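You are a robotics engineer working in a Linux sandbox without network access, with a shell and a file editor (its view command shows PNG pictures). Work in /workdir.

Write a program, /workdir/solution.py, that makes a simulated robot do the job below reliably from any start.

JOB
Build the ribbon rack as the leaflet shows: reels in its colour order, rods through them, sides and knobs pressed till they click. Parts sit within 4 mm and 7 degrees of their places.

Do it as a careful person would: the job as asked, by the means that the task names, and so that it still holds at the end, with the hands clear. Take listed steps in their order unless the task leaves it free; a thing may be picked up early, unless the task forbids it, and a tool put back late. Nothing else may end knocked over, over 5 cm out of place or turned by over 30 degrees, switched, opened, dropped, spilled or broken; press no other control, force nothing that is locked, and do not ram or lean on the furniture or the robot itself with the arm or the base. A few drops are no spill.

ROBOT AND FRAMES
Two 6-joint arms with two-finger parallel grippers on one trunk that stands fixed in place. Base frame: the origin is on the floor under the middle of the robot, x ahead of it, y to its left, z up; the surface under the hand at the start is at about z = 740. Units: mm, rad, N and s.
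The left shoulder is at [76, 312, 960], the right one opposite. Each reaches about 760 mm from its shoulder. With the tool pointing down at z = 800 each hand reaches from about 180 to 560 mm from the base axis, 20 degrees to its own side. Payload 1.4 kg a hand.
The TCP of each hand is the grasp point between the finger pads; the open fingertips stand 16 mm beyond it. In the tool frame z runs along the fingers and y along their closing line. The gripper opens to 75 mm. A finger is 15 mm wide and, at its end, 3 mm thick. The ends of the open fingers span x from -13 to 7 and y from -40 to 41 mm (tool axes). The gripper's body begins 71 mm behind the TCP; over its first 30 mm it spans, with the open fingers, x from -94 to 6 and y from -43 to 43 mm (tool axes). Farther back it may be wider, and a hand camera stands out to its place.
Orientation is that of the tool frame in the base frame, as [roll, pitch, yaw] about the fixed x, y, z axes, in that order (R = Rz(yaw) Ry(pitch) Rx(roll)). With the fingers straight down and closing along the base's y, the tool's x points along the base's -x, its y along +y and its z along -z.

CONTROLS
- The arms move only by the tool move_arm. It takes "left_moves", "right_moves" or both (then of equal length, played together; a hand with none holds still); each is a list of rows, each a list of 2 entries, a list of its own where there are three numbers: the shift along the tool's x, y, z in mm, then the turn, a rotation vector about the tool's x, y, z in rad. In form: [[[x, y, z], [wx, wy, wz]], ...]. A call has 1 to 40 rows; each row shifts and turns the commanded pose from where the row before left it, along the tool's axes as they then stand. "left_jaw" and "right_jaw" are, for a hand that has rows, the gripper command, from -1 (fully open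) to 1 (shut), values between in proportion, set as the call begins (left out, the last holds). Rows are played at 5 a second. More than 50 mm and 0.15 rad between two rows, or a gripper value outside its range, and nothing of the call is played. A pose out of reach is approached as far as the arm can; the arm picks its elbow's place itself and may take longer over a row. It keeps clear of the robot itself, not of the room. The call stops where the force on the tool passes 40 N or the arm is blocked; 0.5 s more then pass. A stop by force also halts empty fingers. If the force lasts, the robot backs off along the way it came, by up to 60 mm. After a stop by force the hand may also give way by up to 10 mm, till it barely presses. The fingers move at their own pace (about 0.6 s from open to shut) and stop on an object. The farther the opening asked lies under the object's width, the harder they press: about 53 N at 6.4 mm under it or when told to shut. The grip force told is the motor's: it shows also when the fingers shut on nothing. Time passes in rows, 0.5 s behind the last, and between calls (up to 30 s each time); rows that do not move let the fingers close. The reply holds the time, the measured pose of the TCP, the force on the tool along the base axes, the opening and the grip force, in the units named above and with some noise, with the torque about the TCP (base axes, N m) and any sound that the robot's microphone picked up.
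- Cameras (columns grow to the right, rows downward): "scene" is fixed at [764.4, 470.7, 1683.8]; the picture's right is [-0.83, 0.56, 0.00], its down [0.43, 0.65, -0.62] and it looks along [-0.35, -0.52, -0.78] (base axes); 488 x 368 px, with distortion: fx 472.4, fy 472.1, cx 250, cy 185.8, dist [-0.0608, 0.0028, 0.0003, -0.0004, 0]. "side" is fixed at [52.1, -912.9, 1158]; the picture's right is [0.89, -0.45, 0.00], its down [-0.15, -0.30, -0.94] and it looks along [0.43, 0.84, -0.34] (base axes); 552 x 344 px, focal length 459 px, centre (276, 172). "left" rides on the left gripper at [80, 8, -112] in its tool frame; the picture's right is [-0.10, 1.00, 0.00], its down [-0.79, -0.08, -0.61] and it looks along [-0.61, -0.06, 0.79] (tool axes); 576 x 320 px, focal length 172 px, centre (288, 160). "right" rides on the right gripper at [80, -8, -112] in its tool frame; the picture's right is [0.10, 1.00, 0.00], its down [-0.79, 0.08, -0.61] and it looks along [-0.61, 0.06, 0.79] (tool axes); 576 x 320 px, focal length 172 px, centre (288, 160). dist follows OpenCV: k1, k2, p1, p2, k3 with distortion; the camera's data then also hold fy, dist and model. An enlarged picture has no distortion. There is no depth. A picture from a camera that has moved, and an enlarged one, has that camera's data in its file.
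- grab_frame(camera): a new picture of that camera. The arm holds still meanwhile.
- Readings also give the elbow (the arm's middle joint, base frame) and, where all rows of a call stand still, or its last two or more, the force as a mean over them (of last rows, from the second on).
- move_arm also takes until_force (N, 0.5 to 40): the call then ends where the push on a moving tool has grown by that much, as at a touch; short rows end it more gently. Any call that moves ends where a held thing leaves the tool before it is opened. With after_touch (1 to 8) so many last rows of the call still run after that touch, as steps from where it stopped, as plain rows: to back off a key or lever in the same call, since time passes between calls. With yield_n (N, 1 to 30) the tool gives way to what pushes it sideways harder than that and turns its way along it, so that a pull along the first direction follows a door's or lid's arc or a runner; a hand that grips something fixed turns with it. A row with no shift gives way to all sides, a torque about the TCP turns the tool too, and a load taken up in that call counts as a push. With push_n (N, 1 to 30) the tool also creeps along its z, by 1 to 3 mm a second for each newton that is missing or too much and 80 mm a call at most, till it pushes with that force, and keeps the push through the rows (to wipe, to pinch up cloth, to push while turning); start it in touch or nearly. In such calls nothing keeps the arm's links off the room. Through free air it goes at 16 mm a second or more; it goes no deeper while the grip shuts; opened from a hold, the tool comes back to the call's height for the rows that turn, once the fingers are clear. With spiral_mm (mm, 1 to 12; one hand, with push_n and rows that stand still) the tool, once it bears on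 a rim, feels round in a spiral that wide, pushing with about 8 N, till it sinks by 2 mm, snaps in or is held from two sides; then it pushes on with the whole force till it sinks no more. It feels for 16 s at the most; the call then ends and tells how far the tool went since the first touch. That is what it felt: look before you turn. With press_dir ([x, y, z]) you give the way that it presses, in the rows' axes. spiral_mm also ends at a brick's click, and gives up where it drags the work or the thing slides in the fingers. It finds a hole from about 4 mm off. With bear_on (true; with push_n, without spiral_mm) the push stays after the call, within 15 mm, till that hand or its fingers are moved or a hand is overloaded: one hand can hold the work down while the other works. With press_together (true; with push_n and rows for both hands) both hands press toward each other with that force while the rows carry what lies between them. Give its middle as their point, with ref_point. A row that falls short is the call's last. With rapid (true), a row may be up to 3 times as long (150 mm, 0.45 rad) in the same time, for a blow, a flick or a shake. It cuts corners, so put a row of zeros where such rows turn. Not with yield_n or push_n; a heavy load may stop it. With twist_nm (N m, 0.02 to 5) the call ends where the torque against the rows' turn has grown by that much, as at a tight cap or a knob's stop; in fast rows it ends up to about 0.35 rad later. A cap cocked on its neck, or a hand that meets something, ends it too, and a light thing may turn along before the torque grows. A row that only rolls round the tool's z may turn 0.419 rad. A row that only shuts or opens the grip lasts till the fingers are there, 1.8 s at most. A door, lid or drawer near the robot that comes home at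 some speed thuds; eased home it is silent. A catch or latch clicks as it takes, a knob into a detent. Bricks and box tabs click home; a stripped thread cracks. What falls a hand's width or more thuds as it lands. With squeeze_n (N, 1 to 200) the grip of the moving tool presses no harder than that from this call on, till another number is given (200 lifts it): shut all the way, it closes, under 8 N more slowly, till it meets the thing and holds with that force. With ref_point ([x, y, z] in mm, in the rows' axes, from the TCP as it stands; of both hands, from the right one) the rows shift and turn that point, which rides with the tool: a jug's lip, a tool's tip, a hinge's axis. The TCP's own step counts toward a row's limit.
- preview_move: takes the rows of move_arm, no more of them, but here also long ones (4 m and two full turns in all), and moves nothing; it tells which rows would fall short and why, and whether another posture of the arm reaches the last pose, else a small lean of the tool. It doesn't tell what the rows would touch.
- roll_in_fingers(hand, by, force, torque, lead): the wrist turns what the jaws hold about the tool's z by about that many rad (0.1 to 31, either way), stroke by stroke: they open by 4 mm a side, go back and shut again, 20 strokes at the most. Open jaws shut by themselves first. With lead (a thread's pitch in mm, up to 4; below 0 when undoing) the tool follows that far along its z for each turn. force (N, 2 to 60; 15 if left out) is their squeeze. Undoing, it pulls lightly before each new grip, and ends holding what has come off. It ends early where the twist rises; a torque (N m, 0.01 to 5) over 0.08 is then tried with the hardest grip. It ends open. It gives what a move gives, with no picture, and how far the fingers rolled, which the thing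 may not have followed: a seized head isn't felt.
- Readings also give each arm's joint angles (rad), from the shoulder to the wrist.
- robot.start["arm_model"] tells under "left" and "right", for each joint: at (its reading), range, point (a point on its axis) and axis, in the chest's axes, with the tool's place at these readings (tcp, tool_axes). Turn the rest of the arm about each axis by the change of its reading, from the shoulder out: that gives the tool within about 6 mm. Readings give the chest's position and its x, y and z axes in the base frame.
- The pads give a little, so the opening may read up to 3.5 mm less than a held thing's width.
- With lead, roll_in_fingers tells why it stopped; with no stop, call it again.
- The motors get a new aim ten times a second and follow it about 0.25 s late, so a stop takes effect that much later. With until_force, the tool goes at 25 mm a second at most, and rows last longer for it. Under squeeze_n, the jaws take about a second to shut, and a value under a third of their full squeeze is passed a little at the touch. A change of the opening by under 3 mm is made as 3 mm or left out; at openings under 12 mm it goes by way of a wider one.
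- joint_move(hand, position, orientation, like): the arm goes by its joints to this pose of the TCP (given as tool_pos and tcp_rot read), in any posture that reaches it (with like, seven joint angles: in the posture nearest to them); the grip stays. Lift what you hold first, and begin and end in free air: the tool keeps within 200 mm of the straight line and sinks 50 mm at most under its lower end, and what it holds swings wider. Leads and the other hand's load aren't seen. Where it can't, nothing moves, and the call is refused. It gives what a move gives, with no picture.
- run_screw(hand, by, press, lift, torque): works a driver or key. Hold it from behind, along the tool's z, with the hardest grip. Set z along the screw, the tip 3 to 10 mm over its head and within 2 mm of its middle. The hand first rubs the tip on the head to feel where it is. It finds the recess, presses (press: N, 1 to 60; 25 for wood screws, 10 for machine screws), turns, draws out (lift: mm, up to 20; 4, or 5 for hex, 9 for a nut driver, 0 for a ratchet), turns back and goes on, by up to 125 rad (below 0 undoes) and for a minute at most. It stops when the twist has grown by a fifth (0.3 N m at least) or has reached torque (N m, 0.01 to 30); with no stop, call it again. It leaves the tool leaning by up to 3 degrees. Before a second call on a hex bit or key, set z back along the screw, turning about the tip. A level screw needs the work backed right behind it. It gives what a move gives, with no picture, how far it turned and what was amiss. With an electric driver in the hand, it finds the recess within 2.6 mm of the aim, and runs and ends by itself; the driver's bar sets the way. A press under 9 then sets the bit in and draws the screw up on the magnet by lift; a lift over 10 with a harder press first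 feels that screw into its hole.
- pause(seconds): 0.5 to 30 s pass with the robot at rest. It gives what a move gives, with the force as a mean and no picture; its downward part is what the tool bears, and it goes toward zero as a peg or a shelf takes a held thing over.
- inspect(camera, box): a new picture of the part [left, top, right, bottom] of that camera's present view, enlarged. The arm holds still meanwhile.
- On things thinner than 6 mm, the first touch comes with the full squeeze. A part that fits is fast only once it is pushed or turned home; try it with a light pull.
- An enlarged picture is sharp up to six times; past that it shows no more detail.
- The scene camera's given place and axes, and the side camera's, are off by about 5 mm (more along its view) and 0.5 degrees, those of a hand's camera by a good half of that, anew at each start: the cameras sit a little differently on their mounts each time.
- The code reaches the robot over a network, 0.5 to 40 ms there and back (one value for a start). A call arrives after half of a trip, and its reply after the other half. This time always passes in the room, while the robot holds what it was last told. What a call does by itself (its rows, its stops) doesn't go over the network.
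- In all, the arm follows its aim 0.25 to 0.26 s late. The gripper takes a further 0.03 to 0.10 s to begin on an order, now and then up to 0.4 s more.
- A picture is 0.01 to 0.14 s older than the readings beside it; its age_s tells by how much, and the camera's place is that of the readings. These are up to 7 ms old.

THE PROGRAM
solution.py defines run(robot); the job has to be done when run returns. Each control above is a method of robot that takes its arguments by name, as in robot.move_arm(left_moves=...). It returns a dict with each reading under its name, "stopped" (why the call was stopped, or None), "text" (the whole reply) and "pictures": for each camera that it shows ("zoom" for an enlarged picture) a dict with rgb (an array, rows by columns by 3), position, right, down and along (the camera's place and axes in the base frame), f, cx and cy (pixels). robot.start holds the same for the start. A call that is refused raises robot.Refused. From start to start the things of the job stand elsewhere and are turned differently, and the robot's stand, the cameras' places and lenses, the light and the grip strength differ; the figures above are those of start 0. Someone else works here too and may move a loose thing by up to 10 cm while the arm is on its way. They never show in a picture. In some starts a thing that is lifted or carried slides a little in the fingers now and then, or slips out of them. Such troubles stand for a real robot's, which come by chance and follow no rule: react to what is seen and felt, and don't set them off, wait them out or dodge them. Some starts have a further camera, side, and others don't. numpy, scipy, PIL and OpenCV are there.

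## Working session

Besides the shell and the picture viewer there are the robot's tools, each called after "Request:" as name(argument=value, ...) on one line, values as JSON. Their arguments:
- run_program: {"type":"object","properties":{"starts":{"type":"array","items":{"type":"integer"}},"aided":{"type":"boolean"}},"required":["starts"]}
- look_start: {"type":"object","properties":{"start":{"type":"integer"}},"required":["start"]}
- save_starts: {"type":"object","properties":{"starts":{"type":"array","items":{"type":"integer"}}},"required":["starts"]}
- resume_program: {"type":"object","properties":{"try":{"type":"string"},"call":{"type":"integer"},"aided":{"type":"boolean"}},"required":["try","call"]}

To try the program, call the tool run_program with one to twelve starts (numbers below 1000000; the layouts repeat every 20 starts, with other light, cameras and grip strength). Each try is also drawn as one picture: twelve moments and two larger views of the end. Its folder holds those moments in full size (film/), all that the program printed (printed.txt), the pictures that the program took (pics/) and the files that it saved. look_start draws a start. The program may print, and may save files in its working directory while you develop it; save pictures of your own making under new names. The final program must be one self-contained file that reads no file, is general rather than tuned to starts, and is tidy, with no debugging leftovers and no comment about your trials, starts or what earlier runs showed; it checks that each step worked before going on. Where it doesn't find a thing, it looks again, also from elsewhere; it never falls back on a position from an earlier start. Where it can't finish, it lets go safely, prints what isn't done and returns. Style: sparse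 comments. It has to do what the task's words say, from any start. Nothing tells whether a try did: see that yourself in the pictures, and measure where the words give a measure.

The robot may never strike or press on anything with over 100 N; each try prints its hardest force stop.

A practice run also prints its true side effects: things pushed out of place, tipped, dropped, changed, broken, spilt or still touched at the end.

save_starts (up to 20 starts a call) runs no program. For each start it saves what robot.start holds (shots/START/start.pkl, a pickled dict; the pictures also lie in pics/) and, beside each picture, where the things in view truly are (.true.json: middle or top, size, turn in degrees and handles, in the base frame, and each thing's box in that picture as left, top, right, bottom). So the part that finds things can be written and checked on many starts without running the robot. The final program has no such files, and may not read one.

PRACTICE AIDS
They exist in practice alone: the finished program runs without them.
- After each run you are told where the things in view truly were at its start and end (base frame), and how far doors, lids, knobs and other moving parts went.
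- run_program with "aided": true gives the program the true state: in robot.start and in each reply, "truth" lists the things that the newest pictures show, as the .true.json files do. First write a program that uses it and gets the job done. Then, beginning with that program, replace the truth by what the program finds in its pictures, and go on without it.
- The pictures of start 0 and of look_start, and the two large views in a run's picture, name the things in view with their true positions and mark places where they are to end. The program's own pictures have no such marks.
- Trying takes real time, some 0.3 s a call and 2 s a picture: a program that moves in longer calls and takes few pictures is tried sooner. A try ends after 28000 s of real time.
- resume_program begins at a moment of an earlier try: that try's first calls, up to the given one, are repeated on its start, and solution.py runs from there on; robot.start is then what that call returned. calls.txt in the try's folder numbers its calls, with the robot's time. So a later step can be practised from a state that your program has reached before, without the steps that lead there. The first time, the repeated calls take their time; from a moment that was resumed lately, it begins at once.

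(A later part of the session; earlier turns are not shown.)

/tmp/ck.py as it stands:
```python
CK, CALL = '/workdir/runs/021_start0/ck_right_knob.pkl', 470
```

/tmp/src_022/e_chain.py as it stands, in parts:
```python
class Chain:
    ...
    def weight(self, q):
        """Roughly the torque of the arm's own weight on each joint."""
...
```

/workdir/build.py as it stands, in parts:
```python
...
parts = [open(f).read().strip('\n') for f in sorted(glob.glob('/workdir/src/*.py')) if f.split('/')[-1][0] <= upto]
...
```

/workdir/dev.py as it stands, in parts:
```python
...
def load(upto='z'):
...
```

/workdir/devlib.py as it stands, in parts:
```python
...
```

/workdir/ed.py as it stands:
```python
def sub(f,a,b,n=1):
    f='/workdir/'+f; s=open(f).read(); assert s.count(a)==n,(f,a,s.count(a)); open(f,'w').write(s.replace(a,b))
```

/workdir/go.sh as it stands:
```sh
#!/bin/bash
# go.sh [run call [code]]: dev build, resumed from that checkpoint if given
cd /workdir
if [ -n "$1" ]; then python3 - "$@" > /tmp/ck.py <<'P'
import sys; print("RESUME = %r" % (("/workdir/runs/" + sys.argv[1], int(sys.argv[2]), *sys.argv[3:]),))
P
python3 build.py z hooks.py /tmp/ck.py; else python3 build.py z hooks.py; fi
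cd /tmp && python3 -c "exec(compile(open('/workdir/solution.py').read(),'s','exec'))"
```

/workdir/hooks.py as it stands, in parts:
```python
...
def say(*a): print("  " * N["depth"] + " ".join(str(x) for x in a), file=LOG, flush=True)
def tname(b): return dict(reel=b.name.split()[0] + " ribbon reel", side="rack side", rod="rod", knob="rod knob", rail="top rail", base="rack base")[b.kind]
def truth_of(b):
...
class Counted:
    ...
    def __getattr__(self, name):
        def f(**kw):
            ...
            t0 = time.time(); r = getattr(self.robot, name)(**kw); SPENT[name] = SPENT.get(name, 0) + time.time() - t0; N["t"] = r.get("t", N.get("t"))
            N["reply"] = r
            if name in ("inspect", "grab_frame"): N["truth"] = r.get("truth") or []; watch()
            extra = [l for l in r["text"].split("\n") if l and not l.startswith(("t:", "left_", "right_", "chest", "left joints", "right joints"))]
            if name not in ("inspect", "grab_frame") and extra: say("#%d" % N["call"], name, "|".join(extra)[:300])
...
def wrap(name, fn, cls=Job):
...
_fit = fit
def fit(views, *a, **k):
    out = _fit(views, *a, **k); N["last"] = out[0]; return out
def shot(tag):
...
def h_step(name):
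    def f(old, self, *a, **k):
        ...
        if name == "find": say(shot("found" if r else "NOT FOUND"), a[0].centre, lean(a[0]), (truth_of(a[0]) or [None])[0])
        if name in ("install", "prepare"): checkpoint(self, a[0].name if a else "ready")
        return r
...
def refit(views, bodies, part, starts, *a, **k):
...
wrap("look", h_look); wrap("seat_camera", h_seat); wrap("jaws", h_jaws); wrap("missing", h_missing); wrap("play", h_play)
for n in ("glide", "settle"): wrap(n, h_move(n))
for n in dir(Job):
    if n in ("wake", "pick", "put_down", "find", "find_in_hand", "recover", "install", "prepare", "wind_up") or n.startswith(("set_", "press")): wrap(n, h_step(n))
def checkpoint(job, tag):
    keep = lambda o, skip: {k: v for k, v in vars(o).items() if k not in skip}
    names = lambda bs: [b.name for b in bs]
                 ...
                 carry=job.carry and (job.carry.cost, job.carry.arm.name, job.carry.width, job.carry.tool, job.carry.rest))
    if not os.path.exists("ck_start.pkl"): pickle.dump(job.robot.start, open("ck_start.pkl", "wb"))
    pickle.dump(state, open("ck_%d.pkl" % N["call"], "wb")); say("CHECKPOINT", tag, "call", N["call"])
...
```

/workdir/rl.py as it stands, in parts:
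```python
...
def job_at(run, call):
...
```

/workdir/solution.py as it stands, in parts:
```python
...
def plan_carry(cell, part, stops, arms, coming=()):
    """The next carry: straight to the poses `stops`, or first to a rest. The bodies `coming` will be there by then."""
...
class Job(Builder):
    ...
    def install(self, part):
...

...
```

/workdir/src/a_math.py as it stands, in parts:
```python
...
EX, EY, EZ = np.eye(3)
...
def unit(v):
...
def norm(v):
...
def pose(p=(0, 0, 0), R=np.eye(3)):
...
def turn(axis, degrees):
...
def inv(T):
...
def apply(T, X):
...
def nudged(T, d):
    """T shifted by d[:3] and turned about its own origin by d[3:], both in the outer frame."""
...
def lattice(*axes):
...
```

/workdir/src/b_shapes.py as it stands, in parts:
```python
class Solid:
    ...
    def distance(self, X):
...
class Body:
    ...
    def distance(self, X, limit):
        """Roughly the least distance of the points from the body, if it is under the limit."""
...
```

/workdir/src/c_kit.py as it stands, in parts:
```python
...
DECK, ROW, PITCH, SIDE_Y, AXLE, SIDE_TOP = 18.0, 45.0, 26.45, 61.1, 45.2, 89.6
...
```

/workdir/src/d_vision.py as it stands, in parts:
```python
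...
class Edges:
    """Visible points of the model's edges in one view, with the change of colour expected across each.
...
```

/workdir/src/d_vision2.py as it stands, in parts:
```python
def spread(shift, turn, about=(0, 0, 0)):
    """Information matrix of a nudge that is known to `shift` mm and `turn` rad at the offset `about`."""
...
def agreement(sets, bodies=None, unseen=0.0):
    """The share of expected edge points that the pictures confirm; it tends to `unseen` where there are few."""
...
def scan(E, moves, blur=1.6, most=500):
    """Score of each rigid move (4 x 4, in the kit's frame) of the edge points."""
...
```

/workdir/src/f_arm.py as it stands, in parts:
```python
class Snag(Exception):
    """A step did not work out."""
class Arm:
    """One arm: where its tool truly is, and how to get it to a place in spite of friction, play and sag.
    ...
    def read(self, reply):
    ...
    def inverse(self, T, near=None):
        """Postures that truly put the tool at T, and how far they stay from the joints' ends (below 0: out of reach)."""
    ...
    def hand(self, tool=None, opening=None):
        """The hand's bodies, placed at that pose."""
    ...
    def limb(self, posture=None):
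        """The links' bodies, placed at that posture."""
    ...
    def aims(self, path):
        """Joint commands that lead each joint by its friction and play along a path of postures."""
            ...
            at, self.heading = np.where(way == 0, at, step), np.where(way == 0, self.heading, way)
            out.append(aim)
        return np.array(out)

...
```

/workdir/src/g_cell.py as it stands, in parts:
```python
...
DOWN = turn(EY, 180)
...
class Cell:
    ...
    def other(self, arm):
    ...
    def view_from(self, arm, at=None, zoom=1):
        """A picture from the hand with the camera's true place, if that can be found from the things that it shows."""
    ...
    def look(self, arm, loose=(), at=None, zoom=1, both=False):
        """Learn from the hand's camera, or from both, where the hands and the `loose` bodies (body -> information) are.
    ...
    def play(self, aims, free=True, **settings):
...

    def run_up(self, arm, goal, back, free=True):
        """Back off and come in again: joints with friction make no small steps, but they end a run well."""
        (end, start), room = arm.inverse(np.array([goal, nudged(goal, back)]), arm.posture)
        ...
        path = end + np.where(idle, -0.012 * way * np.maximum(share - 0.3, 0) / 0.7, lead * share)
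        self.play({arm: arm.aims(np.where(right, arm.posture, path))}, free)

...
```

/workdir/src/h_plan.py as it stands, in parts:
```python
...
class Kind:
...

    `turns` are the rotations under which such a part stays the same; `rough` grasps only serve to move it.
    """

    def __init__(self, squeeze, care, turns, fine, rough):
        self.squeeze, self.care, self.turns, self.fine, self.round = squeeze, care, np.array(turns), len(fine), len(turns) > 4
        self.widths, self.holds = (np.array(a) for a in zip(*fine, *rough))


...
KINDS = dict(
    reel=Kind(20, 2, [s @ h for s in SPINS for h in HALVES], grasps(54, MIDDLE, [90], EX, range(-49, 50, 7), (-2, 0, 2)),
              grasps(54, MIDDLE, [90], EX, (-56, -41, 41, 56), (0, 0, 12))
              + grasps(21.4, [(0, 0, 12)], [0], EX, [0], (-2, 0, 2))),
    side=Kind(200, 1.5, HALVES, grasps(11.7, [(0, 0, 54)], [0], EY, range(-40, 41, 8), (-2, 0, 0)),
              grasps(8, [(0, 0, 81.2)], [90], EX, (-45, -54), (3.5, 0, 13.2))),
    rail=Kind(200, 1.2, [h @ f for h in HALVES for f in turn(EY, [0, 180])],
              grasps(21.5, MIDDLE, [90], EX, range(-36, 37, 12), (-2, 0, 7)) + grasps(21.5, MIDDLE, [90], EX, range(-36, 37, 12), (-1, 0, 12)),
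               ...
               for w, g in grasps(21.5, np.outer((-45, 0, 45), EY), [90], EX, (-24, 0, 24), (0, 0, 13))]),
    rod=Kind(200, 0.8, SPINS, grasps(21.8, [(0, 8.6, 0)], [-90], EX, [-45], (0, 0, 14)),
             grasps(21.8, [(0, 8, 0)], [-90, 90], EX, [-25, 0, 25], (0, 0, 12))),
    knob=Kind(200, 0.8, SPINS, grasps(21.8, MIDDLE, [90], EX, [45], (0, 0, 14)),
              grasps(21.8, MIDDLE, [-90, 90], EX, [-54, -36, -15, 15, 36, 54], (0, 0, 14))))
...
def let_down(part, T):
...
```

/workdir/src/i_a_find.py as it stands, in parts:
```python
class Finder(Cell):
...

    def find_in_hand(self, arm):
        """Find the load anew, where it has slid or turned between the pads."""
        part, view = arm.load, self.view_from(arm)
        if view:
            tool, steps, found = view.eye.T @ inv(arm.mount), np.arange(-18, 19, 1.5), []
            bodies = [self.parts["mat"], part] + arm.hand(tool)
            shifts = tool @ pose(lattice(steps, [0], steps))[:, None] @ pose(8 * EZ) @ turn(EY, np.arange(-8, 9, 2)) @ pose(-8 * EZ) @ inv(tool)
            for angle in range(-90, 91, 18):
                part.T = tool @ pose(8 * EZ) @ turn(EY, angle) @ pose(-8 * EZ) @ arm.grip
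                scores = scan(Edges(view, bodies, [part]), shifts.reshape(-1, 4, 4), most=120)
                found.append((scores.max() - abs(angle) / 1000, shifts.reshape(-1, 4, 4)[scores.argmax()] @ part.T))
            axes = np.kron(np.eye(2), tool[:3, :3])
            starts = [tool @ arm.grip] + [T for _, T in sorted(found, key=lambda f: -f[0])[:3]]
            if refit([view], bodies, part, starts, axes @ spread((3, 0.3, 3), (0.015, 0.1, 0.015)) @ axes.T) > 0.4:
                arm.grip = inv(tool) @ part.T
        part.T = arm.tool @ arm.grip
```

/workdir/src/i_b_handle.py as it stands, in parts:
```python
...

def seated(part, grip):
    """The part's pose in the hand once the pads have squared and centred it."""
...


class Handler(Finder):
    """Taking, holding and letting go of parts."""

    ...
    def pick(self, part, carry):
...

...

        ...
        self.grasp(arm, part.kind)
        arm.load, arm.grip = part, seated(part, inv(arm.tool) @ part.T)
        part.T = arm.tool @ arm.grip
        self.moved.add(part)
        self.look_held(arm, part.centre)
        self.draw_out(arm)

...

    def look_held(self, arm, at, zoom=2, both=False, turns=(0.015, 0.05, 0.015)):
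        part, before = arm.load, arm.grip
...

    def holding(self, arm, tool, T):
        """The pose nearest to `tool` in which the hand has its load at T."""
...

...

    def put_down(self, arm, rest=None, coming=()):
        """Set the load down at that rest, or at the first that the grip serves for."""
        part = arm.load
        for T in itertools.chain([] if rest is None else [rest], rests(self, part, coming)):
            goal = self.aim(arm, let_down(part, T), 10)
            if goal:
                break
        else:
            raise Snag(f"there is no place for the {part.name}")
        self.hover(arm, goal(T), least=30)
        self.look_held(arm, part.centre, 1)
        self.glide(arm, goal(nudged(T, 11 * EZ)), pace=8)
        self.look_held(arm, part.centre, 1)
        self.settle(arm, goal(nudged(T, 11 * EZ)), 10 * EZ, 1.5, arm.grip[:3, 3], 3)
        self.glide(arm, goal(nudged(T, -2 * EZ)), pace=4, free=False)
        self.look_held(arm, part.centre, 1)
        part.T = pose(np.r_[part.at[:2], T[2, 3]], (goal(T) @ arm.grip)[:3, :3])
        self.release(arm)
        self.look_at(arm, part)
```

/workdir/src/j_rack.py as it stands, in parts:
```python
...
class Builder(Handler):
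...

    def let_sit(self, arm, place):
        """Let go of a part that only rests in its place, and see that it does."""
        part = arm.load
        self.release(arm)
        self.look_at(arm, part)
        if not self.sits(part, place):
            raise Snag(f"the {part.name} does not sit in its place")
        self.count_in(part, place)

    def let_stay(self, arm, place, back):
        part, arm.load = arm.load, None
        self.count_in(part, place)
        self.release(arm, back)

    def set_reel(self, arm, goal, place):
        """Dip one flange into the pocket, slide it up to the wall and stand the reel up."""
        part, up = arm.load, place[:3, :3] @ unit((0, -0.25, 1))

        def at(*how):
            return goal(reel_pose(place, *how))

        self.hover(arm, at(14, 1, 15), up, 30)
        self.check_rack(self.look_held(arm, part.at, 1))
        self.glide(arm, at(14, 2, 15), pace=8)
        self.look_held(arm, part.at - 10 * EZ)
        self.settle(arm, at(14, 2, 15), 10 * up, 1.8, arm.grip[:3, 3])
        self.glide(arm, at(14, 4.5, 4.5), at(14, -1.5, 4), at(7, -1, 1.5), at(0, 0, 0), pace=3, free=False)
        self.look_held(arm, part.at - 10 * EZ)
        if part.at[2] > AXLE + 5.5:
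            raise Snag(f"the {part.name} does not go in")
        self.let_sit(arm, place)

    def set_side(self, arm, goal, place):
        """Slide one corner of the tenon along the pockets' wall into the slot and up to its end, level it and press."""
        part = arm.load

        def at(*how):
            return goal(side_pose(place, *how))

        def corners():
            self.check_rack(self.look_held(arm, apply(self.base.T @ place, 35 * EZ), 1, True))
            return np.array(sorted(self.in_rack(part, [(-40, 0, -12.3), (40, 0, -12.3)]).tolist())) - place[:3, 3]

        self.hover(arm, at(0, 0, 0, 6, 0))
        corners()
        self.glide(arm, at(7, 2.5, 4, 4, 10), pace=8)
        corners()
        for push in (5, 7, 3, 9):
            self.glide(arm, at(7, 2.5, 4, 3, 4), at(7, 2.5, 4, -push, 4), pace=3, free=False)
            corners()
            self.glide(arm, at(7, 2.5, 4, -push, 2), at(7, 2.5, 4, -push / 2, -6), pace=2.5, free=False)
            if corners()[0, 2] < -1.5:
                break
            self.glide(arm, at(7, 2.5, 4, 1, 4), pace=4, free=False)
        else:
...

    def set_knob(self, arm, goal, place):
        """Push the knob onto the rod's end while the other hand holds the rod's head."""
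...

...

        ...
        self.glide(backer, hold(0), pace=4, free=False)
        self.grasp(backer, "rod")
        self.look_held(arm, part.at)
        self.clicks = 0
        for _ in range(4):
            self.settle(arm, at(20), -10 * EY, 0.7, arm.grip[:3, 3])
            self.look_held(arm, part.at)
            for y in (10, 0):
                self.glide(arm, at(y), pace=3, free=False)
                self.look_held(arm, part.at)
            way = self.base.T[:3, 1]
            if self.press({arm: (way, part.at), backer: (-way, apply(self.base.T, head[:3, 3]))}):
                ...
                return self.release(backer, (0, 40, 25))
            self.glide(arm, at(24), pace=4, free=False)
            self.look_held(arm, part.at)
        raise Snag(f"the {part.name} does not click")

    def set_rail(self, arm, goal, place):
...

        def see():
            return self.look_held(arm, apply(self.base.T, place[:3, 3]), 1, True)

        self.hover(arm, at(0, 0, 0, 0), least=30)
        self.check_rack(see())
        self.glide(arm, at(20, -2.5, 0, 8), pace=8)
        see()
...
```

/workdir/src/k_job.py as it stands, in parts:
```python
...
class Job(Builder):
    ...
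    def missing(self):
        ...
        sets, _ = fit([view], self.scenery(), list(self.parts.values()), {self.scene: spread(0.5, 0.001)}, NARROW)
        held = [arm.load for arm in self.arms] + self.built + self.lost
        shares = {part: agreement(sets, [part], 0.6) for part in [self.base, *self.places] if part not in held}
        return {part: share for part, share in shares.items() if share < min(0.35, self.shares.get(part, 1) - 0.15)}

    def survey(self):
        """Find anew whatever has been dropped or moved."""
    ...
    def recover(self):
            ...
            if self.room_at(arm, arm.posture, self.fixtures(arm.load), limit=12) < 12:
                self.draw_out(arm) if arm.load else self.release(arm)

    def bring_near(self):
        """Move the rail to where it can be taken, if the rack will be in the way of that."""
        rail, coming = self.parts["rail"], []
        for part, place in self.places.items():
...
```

View /workdir/v/a.png

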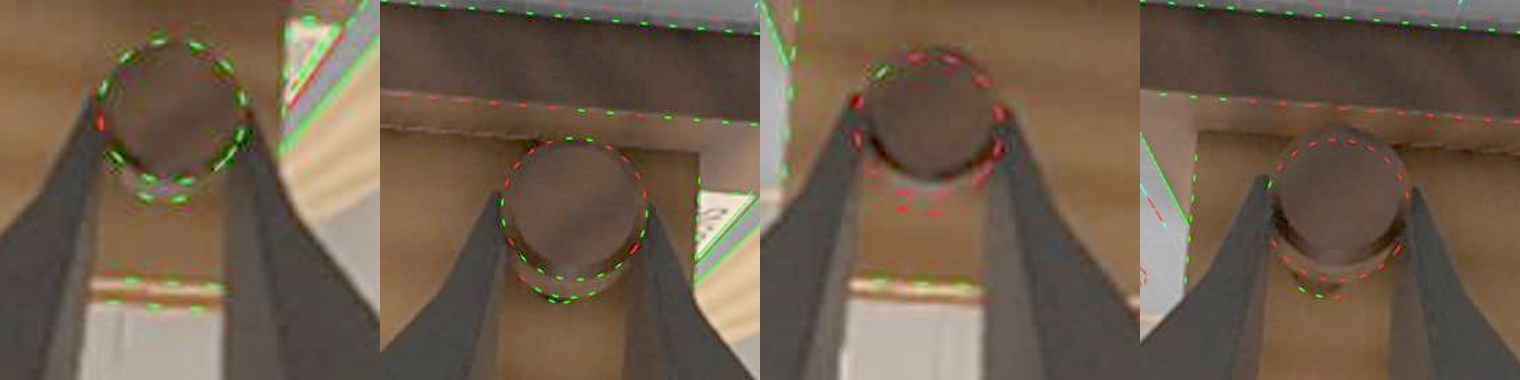

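```bash
cd /workdir && cp -r src src_024 && python3 - <<'P'
from ed import sub
# arm: keep commands within the joints' ranges
sub('src/f_arm.py', """            out.append(aim)
        return np.array(out)""", """            out.append(aim)
        return np.clip(out, *(self.chain.range + (0.004, -0.004)).T)""")
# steer
sub('src/g_cell.py', """    def run_up(self, arm, goal, back, free=True):
""", """    def steer(self, arm, goal, point, slack):
        \"\"\"Glide to the goal, and aim beyond it along the axes in which a point of the tool ends more than `slack` off.\"\"\"
        beyond = np.zeros(3)
        for _ in range(4):
            self.glide(arm, nudged(goal, beyond), pace=3, free=False)
            miss = apply(goal, point) - apply(arm.tool, point)
            if (np.abs(miss) < slack).all():
                return True
            beyond = np.clip(beyond + 0.7 * miss * (np.abs(miss) > slack), -7, 7)
        return False

    def run_up(self, arm, goal, back):
""")
sub('src/g_cell.py', "self.play({arm: arm.aims(np.where(right, arm.posture, path))}, free)", "self.play({arm: arm.aims(np.where(right, arm.posture, path))})")
# kinds: core
sub('src/h_plan.py', """    `turns` are the rotations under which such a part stays the same; `rough` grasps only serve to move it.
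    \"\"\"

    def __init__(self, squeeze, care, turns, fine, rough):
        self.squeeze, self.care, self.turns, self.fine, self.round = squeeze, care, np.array(turns), len(fine), len(turns) > 4
""", """    `core` spans the point, line or plane that comes to lie midway between the pads, `turns` are the rotations under
    which such a part stays the same, and `rough` grasps only serve to move it.
    \"\"\"

    def __init__(self, squeeze, care, core, turns, fine, rough):
        self.squeeze, self.care, self.core = squeeze, care, core
        self.turns, self.fine, self.round = np.array(turns), len(fine), len(turns) > 4
""")
sub('src/h_plan.py', "reel=Kind(20, 2, [", "reel=Kind(20, 2, 0, [")
sub('src/h_plan.py', "side=Kind(200, 1.5, ", "side=Kind(200, 1.5, EX + EZ, ")
sub('src/h_plan.py', "rail=Kind(200, 1.2, ", "rail=Kind(200, 1.2, EY, ")
sub('src/h_plan.py', "rod=Kind(200, 0.8, ", "rod=Kind(200, 0.8, EY, ")
sub('src/h_plan.py', "knob=Kind(200, 0.8, ", "knob=Kind(200, 0.8, EY, ")

s = open('src/i_a_find.py').read()
s = s[:s.index("    def find_in_hand")] + '''    def find_in_hand(self, arm):
        """Find the load anew, where it has slid or turned between the pads; tell whether it has."""
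        part, views = arm.load, {a.name: view for a in self.arms if (view := self.view_from(a))}
        if arm.name not in views:
            return False
        tool, steps, found = views[arm.name].eye.T @ inv(arm.mount), np.arange(-18, 19, 1.5), []
        bodies = [*self.parts.values(), *self.other(arm).hand(), *arm.hand(tool)]
        shots = self.close_ups(views, apply(tool @ arm.grip, part.middle), part.reach)

        def pivot(degrees):
            return tool @ pose(8 * EZ) @ turn(EY, degrees) @ pose(-8 * EZ) @ inv(tool)

        shifts = (pose(lattice(steps, [0], steps) @ tool[:3, :3].T)[:, None] @ pivot(np.arange(-8, 9, 2))).reshape(-1, 4, 4)
        for angle in range(-90, 91, 18):
            part.T = pivot(angle) @ tool @ arm.grip
            scores = sum(scan(Edges(view, bodies, [part]), shifts, 2.5, 120) for view in shots)
            found.append((scores.max() - abs(angle) / 1000, shifts[scores.argmax()] @ part.T))
        information = in_axes(tool, spread((3, 0.5, 3), (0.03, 0.1, 0.03)))
        present = refit(shots, bodies, part, [tool @ arm.grip], in_axes(tool, spread(0.5, 0.01)))
        starts = [tool @ arm.grip] + [T for _, T in sorted(found, key=lambda f: -f[0])[:3]]
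        slid = refit(shots, bodies, part, starts, information) > max(0.45, present + 0.12)
        if slid:
            arm.grip = inv(tool) @ part.T
        part.T = arm.tool @ arm.grip
        return slid
'''
open('src/i_a_find.py', 'w').write(s)
sub('src/d_vision2.py', """def fit(views,""", """def in_axes(T, information):
    \"\"\"An information matrix that is given in the axes of T, in the outer axes.\"\"\"
    axes = np.kron(np.eye(2), T[:3, :3])
    return axes @ information @ axes.T


def fit(views,""")

s = open('src/i_b_handle.py').read()
a, b = s.index("def seated"), s.index("class Handler")
s = s[:a] + '''def centred(part, grip):
    """The part's pose in the hand with the pads bearing on it from both sides."""
    core = apply(inv(grip), 8 * EZ) * KINDS[part.kind].core
    return nudged(grip, -apply(grip, core)[1] * EY)


''' + s[b:]
open('src/i_b_handle.py', 'w').write(s)
sub('src/i_b_handle.py', """        arm.load, arm.grip = part, seated(part, inv(arm.tool) @ part.T)
        part.T = arm.tool @ arm.grip
        self.moved.add(part)
        self.look_held(arm, part.centre)
""", """        arm.load, arm.grip = part, inv(arm.tool) @ part.T
        self.moved.add(part)
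        self.look_held(arm, part.centre, turns=0.05)
""")
s = open('src/i_b_handle.py').read()
a, b = s.index("    def look_held"), s.index("    def holding")
s = s[:a] + '''    def look_held(self, arm, at, zoom=2, both=False, turns=(0.015, 0.05, 0.015), least=0.4):
        """Look at the load as well, and search the hand for it where the pictures agree by less than `least`."""
        part, before = arm.load, arm.grip
        if arm.opening < arm.width - 4:
            raise Snag(f"the {part.name} has slipped out")
        for again in (False, True):
            arm.grip = centred(part, arm.grip)
            part.T = arm.tool @ arm.grip
            seen = self.look(arm, {part: in_axes(arm.tool, spread((1.5, 0.5, 1.5), turns))}, at, zoom, both)
            if again or seen[part] > least or not self.find_in_hand(arm):
                break
        arm.grip = unspun(part, before, arm.grip)
        part.T = arm.tool @ arm.grip
        return seen

''' + s[b:]
a = s.index("    def put_down")
s = s[:a] + '''    def put_down(self, arm, rest=None, coming=()):
        """Set the load down at that rest, or at the first that the grip serves for."""
        part = arm.load
        for T in itertools.chain([] if rest is None else [rest], rests(self, part, coming)):
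            goal = self.aim(arm, let_down(part, T), 10)
            if goal:
                break
        else:
            return self.shed(arm)
        self.hover(arm, goal(T), least=30)
        self.look_held(arm, part.centre, 1, least=0.55)
        self.glide(arm, goal(nudged(T, 11 * EZ)), pace=8)
        self.look_held(arm, part.centre, 1)
        self.settle(arm, goal(nudged(T, 11 * EZ)), 10 * EZ, 1.5, arm.grip[:3, 3], 3)
        self.glide(arm, goal(nudged(T, -2 * EZ)), pace=4, free=False)
        self.look_held(arm, part.centre, 1)
        part.T = pose(np.r_[part.at[:2], T[2, 3]], (goal(T) @ arm.grip)[:3, :3])
        self.release(arm)
        self.look_at(arm, part)

    def shed(self, arm):
        """Lay the load on a free patch of the mat, however it hangs in the hand."""
        part, obstacles = arm.load, self.obstacles(arm)
        points = np.vstack([apply(b.T, b.skin) for b in arm.hand(pose())] + [apply(arm.grip, part.skin)])
        yaw, pitch = lattice(range(0, 360, 45), range(-60, 61, 20)).T
        tools = turn(EZ, yaw) @ turn(EY, pitch) @ DOWN
        middles = (tools @ arm.grip @ np.r_[part.middle, 1])[:, :3] * (1, 1, 0)
        tools = nudged(tools, -middles - np.outer((tools[:, 2, :3] @ points.T).min(1), EZ))
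        tools = tools[np.argsort((tools @ arm.grip @ np.r_[part.middle, 1])[:, 2] + np.abs(pitch) / 10)]
        for rest in rests(self, part):
            options = nudged(tools, apply(rest, part.middle) * (1, 1, 0))
            for tool, posture, room in zip(options, *arm.inverse(nudged(options, 6 * EZ))):
                if room > 0 and self.room_at(arm, posture, obstacles, arm.width + 10, 5) >= 5:
                    self.hover(arm, tool)
                    self.glide(arm, nudged(tool, -2 * EZ), pace=4, free=False)
                    self.lost.append(part)
                    return self.release(arm)
        raise Snag(f"there is no place for the {part.name}")
'''
open('src/i_b_handle.py', 'w').write(s)

s = open('src/j_rack.py').read()
a, b = s.index("    def let_sit"), s.index("    def let_stay")
s = s[:a] + '''    def let_sit(self, arm, place):
        """Let go of a part that only rests in its place, and see that it does."""
        part = arm.load
        part.T = self.holding(arm, arm.tool, self.base.T @ place) @ arm.grip
        arm.load = None
        self.release(arm)
        self.look_at(arm, part)
        if not self.sits(part, place):
            raise Snag(f"the {part.name} does not sit in its place")
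        self.count_in(part, place)

''' + s[b:]
a, b = s.index("    def set_reel"), s.index("    def set_knob")
s = s[:a] + '''    def set_reel(self, arm, goal, place):
        """Dip one flange into the pocket, slide it up to the wall and stand the reel up."""
        part, up = arm.load, place[:3, :3] @ unit((0, -0.25, 1))

        def at(*how):
            return goal(reel_pose(place, *how))

        self.hover(arm, at(14, 1, 15), up, 30)
        self.check_rack(self.look_held(arm, part.at, 1, least=0.5))
        for _ in range(3):
            self.glide(arm, at(14, 2, 16), pace=8)
            self.look_held(arm, part.at - 10 * EZ)
            middle = arm.grip[:3, 3]
            self.settle(arm, at(14, 2, 15), 10 * up, 1.8, middle, 4)
            if self.steer(arm, at(14, 4.5, 3.5), middle, (3, 2.5, 2)) and self.steer(arm, at(14, -1.5, 3.5), middle, (4, 2.7, 4)):
                self.glide(arm, at(7, -1, 1.5), pace=3, free=False)
                self.steer(arm, at(0, 0, 0), middle, (3, 3, 3))
                self.look_held(arm, part.at - 10 * EZ)
                if part.at[2] < AXLE + 5:
                    return self.let_sit(arm, place)
            self.glide(arm, nudged(arm.tool, 12 * EZ), pace=5, free=False)
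        raise Snag(f"the {part.name} does not go in")

    def set_side(self, arm, goal, place):
        """Slide one corner of the tenon along the pockets' wall into the slot and up to its end, level it and press."""
        part = arm.load

        def at(*how):
            return goal(side_pose(place, *how))

        def depths(**how):
            self.check_rack(self.look_held(arm, apply(self.base.T @ place, 35 * EZ), 1, True, **how))
            return DECK - np.array(sorted(self.in_rack(part, [(-40, 0, -12.3), (40, 0, -12.3)]).tolist()))[:, 2]

        def slide(*stops):
            self.glide(arm, *(at(*how) for how in stops), pace=2.5, free=False)
            return depths()

        def find_slot(push):
            self.glide(arm, at(7, 2.5, 4, 4, 15), pace=8)
            depths()
            if self.steer(arm, at(7, 2.5, 4, 4, 3.5), arm.grip[:3, 3], (3, 3, 2)):
                slide((7, 2.5, 4, -push, 3.5))
                ways = ((-push, 1), (-push / 2, -6)), ((2, -8),), ((-push, -8),)
                return any(slide(*((7, 2.5, 4, y, z) for y, z in way))[0] > 2 for way in ways)

        self.hover(arm, at(0, 0, 0, 6, 0))
        depths(least=0.55)
        if not any(find_slot(push) for push in (5, 7, 3)):
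            raise Snag(f"the {part.name} does not find its slot")
        self.clicks = 0
        for push in (4, 6, 8):
            slide((7, 0.5, 3, 0.4, -6), (7, 0.5, -push, 0.4, -6))
            if slide((0, 0, -push / 2, 0.4, -7), (0, 0, 0.6, 0.4, -12.3)).min() > 3:
                break
        else:
            raise Snag(f"the {part.name} does not go into its slot")
        for _ in range(3):
            if self.press({arm: (-EZ, apply(self.base.T @ place, 50 * EZ))}):
                return self.let_stay(arm, place, 55 * EZ)
            depths()
            self.glide(arm, at(0, 0, 0.6, 0.4, -12.3), pace=3, free=False)
        raise Snag(f"the {part.name} does not click")

    def set_rod(self, arm, goal, place):
        """Feed the rod in by steps too short to shove the rack, and stir it where it catches."""
        part, tip, hole = arm.load, (0, -148, 0), place[:3, 3]

        def at(y, aside=(0, 0)):
            return goal(place @ pose((aside[0], y, aside[1])))

        def ends(y):
            turns = (0.015, 0.05, 0.015) if y > 50 else 0.004
            self.look_held(arm, apply(self.base.T, hole), 4 if y > 135 else 2, True, turns)
            return self.in_rack(part, [(0, 0, 0), tip]) - hole

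        def feed(y, goal_y, patience):
            beyond, stalls = np.zeros(2), 0
            while y > goal_y and stalls < (patience if y > 3 else 2):
                step = 9 if stalls or y > 139 or 20 < y < 34 else min(22, y - 29) if y > 34 else 20
                aside = beyond + STIR[stalls]
                self.glide(arm, *[at(y + 1, aside)] * (stalls > 0), at(max(y - step, -3), aside), pace=4, free=False)
                head, point = ends(y - step)
                beyond = np.clip(beyond + 0.5 * (STIR[stalls] - (point if head[1] > 141 else head)[::2]), -5, 5)
                stalls, y = (stalls + 1) * (y - head[1] < min(step, y) / 3), head[1]
                if norm((head + (point - head) * min(y / 148, 1))[::2]) > 4.5:
                    return None
            return y

        self.hover(arm, at(175), least=20)
        self.check_rack(self.look_held(arm, apply(self.base.T, hole), 1, True, least=0.55))
        for _ in range(5):
            self.glide(arm, at(160), pace=6)
            ends(160)
            self.settle(arm, at(153), 8 * EY, 0.8, apply(arm.grip, tip), 4)
            y = feed(ends(153)[0, 1], 139, 3)
            if y and y < 139:
                break
        else:
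            raise Snag(f"the {part.name} does not find its hole")
        y = feed(y, 1.2, len(STIR))
        if y is None or y > 3:
            raise Snag(f"the {part.name} sticks")
        self.let_stay(arm, place, (0, 40, 25))

''' + s[b:]
open('src/j_rack.py', 'w').write(s)
sub('src/j_rack.py', """        self.check_rack(self.look_held(arm, part.at, 1))
        self.glide(arm, at(28), pace=8)
        self.look_held(arm, part.at)
""", """        self.check_rack(self.look_held(arm, part.at, 1, least=0.55))
        self.glide(arm, at(28), pace=8)
        self.look_held(arm, part.at, 3)
""")
sub('src/j_rack.py', """        self.grasp(backer, "rod")
        self.look_held(arm, part.at)
        self.clicks = 0
        for _ in range(4):
            self.settle(arm, at(20), -10 * EY, 0.7, arm.grip[:3, 3])
            self.look_held(arm, part.at)
            for y in (10, 0):
                self.glide(arm, at(y), pace=3, free=False)
                self.look_held(arm, part.at)
""", """        self.grasp(backer, "rod")
        self.clicks = 0
        for _ in range(4):
            self.look_held(arm, part.at, 3)
            self.settle(arm, at(20), -10 * EY, 0.7, arm.grip[:3, 3])
            for y in (10, 0):
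                self.look_held(arm, part.at, 3)
                self.glide(arm, at(y), pace=3, free=False)
            self.look_held(arm, part.at, 3)
""")
sub('src/j_rack.py', """            self.glide(arm, at(24), pace=4, free=False)
            self.look_held(arm, part.at)
""", """            self.glide(arm, at(24), pace=4, free=False)
""")
sub('src/j_rack.py', """        def see():
            return self.look_held(arm, apply(self.base.T, place[:3, 3]), 1, True)

        self.hover(arm, at(0, 0, 0, 0), least=30)
        self.check_rack(see())
""", """        def see(**how):
            return self.look_held(arm, apply(self.base.T, place[:3, 3]), 1, True, **how)

        self.hover(arm, at(0, 0, 0, 0), least=30)
        self.check_rack(see(least=0.55))
""")
sub('src/k_job.py', """        held = [arm.load for arm in self.arms] + self.built + self.lost
        shares = {part: agreement(sets, [part], 0.6) for part in [self.base, *self.places] if part not in held}
""", """        held = [arm.load for arm in self.arms] + self.built + self.lost
        robot = [b for arm in self.arms for b in arm.hand() + arm.limb()] + self.keep_out[::2]
        shares = {part: agreement(sets, [part], 0.6) for part in [self.base, *self.places] if part not in held
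                  and min(b.distance(np.linspace(part.centre, self.scene.T[:3, 3], 80), 25) for b in robot) >= 25}
""")
sub('src/k_job.py', """                self.draw_out(arm) if arm.load else self.release(arm)
""", """                try:
                    self.draw_out(arm) if arm.load else self.release(arm)
                except Snag:
                    self.play({arm: arm.aims([self.raised(arm, arm.posture, arm.tool[2, 3] + 40)])})
""")
# hooks: dumps for replay
sub('hooks.py', """            N["reply"] = r
""", """            N["reply"] = r
            dump("call", N["call"], name, {k: v for k, v in kw.items() if "moves" not in k}, {k: {c: {a: b for a, b in p.items() if a != "rgb"} for c, p in v.items()} if k == "pictures" else v for k, v in r.items() if k != "pictures" or name in ("inspect", "grab_frame")})
""")
sub('hooks.py', """def tname(b):""", """DUMP = open("dump.pkl", "wb")
def dump(*a): pickle.dump(a, DUMP); DUMP.flush()
def tname(b):""")
sub('hooks.py', """def checkpoint(job, tag):
""", """def state_of(job):
""")
sub('hooks.py', """    if not os.path.exists("ck_start.pkl")""", """    return state
def h_dump(name):
    def f(old, self, *a, **k):
        short = lambda x: ("arm", x.name) if isinstance(x, Arm) else ("part", x.name) if isinstance(x, Body) else {b.name: v for b, v in x.items()} if isinstance(x, dict) else x
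        dump("state", N["call"], name, [short(x) for x in a], k, state_of(self)); return old(self, *a, **k)
    return f
for n in ("look", "look_held", "find_in_hand", "find", "missing", "fetch", "put_down", "hover"): wrap(n, h_dump(n))
_note = Arm.note_drag
def note_drag(self): dump("drag", N["call"], self.name, self.aim, self.q, self.heading, self.run, self.drag.copy(), self.chain.weight(self.q)); _note(self)
Arm.note_drag = note_drag
def checkpoint(job, tag):
    state = state_of(job)
    if not os.path.exists("ck_start.pkl")""")
sub('hooks.py', """for n in ("glide", "settle"):""", """for n in ("glide", "settle", "steer"):""")
sub('hooks.py', """    if n in ("wake", "pick", "put_down",""", """    if n in ("wake", "pick", "put_down", "shed",""")
sub('hooks.py', """        if name in ("install", "prepare")""", """        if name == "find_in_hand": say(shot("slid" if r else "same"), (truth_of(a[0].load) or [None])[0])
        if name in ("install", "prepare")""")
P
./go.sh; grep -n "seated\|free=True" src/*.py
```

```text
src/g_cell.py:118:    def play(self, aims, free=True, **settings):
src/g_cell.py:159:    def glide(self, arm, *stops, pace=12, free=True):
```

```bash
cd /workdir && python3 - <<'P'
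from ed import sub
sub('src/j_rack.py', """ @ arm.grip
        arm.load = None
        self.release(arm)
        self.look_at""", """ @ arm.grip
        self.release(arm)
        self.look_at""")
sub('src/i_b_handle.py', """        for rest in rests(self, part):
            options = nudged(tools, apply(rest, part.middle) * (1, 1, 0))
""", """        for spot in sorted(lattice(range(-70, 151, 44), range(-330, 331, 55), [0]), key=lambda p: norm(p - part.at)):
            options = nudged(tools, spot)
""")
P
./go.sh; python3 -m pyflakes solution.py 2>&1 | head; cat > t24.py <<'P'
from rl import *
# dry run of the steps with a robot that does exactly as told and looks that see nothing new
job = job_at('024_start38', 375)
import types
def play(self, aims, free=True, **k):
    for arm, a in aims.items():
        arm.aim = a[-1]; way = arm.heading
        arm.q = a[-1] - np.where(way > 0, arm.drag[1], np.where(way < 0, arm.drag[0], 0)); arm.slack = way.copy()
        if arm.name + '_jaw' in k: arm.opening = max((1 - k[arm.name + '_jaw']) * 37.5, arm.width)
        if arm.load: arm.load.T = arm.tool @ arm.grip
    if sys._getframe(1).f_code.co_name == 'press': self.clicks += 1
def look(self, arm, loose=(), *a, **k): return {b: 0.8 for b in [self.base, *dict(loose)]}
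Job.play, Job.look = play, look
Job.survey = lambda self: None
t0 = time.time()
for name in ('left rod', 'right rod', 'right knob', 'left knob', 'rail'):
    job.install(job.parts[name]); print(name, job.parts[name] in job.built, round(time.time() - t0))
job = job_at('024_start38', 55)
for part in list(job.places)[:10]:
    job.install(part); print(part.name, part in job.built, round(time.time() - t0))
for name in ('left knob', 'left rod', 'rail'):
    part = job.parts[name]; arms = job.arms
    job.carry = plan_carry(job, part, job.base.T @ way_in(part, job.places[part]), arms); job.pick(part, job.carry)
    arm = job.carry.arm; arm.grip = turn(EY, 50) @ arm.grip; job.shed(arm); print('shed', part.centre, round(time.time() - t0)); job.lost = []
P
python3 t24.py
```

```text
python3.13: No module named pyflakesTraceback (most recent call last):
  File "/workdir/t24.py", line 17, in <module>
    job.install(job.parts[name]); print(name, job.parts[name] in job.built, round(time.time() - t0))
    ~~~~~~~~~~~^^^^^^^^^^^^^^^^^
  File "/workdir/src/k_job.py", line 81, in install
    getattr(self, "set_" + part.kind)(*self.fetch(part, place), place)
    ~~~~~~~~~~~~~~~~~~~~~~~~~~~~~~~~~^^^^^^^^^^^^^^^^^^^^^^^^^^^^^^^^^
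  File "/workdir/src/j_rack.py", line 178, in set_rod
    y = feed(ends(153)[0, 1], 139, 3)
  File "/workdir/src/j_rack.py", line 164, in feed
    self.glide(arm, *[at(y + 1, aside)] * (stalls > 0), at(max(y - step, -3), aside), pace=4, free=False)
                     ~~~~~~~~~~~~~~~~~~~^~~~~~~~~~~~~~
TypeError: can't multiply sequence by non-int of type 'numpy.bool'
```

```bash
cd /workdir && python3 - <<'P'
from ed import sub
sub('src/j_rack.py', """                self.glide(arm, *[at(y + 1, aside)] * (stalls > 0), at(max(y - step, -3), aside), pace=4, free=False)
""", """                stir = [at(y + 1, aside)] if stalls else []
                self.glide(arm, *stir, at(max(y - step, -3), aside), pace=4, free=False)
""")
sub('src/j_rack.py', """                stalls, y = (stalls + 1) * (y - head[1] < min(step, y) / 3), head[1]
""", """                stalls, y = stalls + 1 if y - head[1] < min(step, y) / 3 else 0, head[1]
""")
P
./go.sh; python3 t24.py 2>&1 | tail -22
```

```text
left rod True 1
right rod True 8
right knob True 8
left knob True 17
rail True 18
pink reel True 20
purple reel True 22
blue reel True 24
teal reel True 26
red reel True 28
orange reel True 30
yellow reel True 32
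green reel True 34
left side True 35
right side True 35
shed [ 18.0 220.0  12.5] 41
shed [-26.0 329.9  35.6] 42
shed [ -70.0 -330.0   16.8] 43
```

```bash
cd /workdir; (nohup sh -c 'for i in $(seq 1 200); do free -m | grep Mem; ps -eo rss,pcpu,cmd --sort=-rss | head -3 | cut -c1-90; sleep 30; done' > /tmp/mem.log 2>&1 &)
```

```text
(no output)
```

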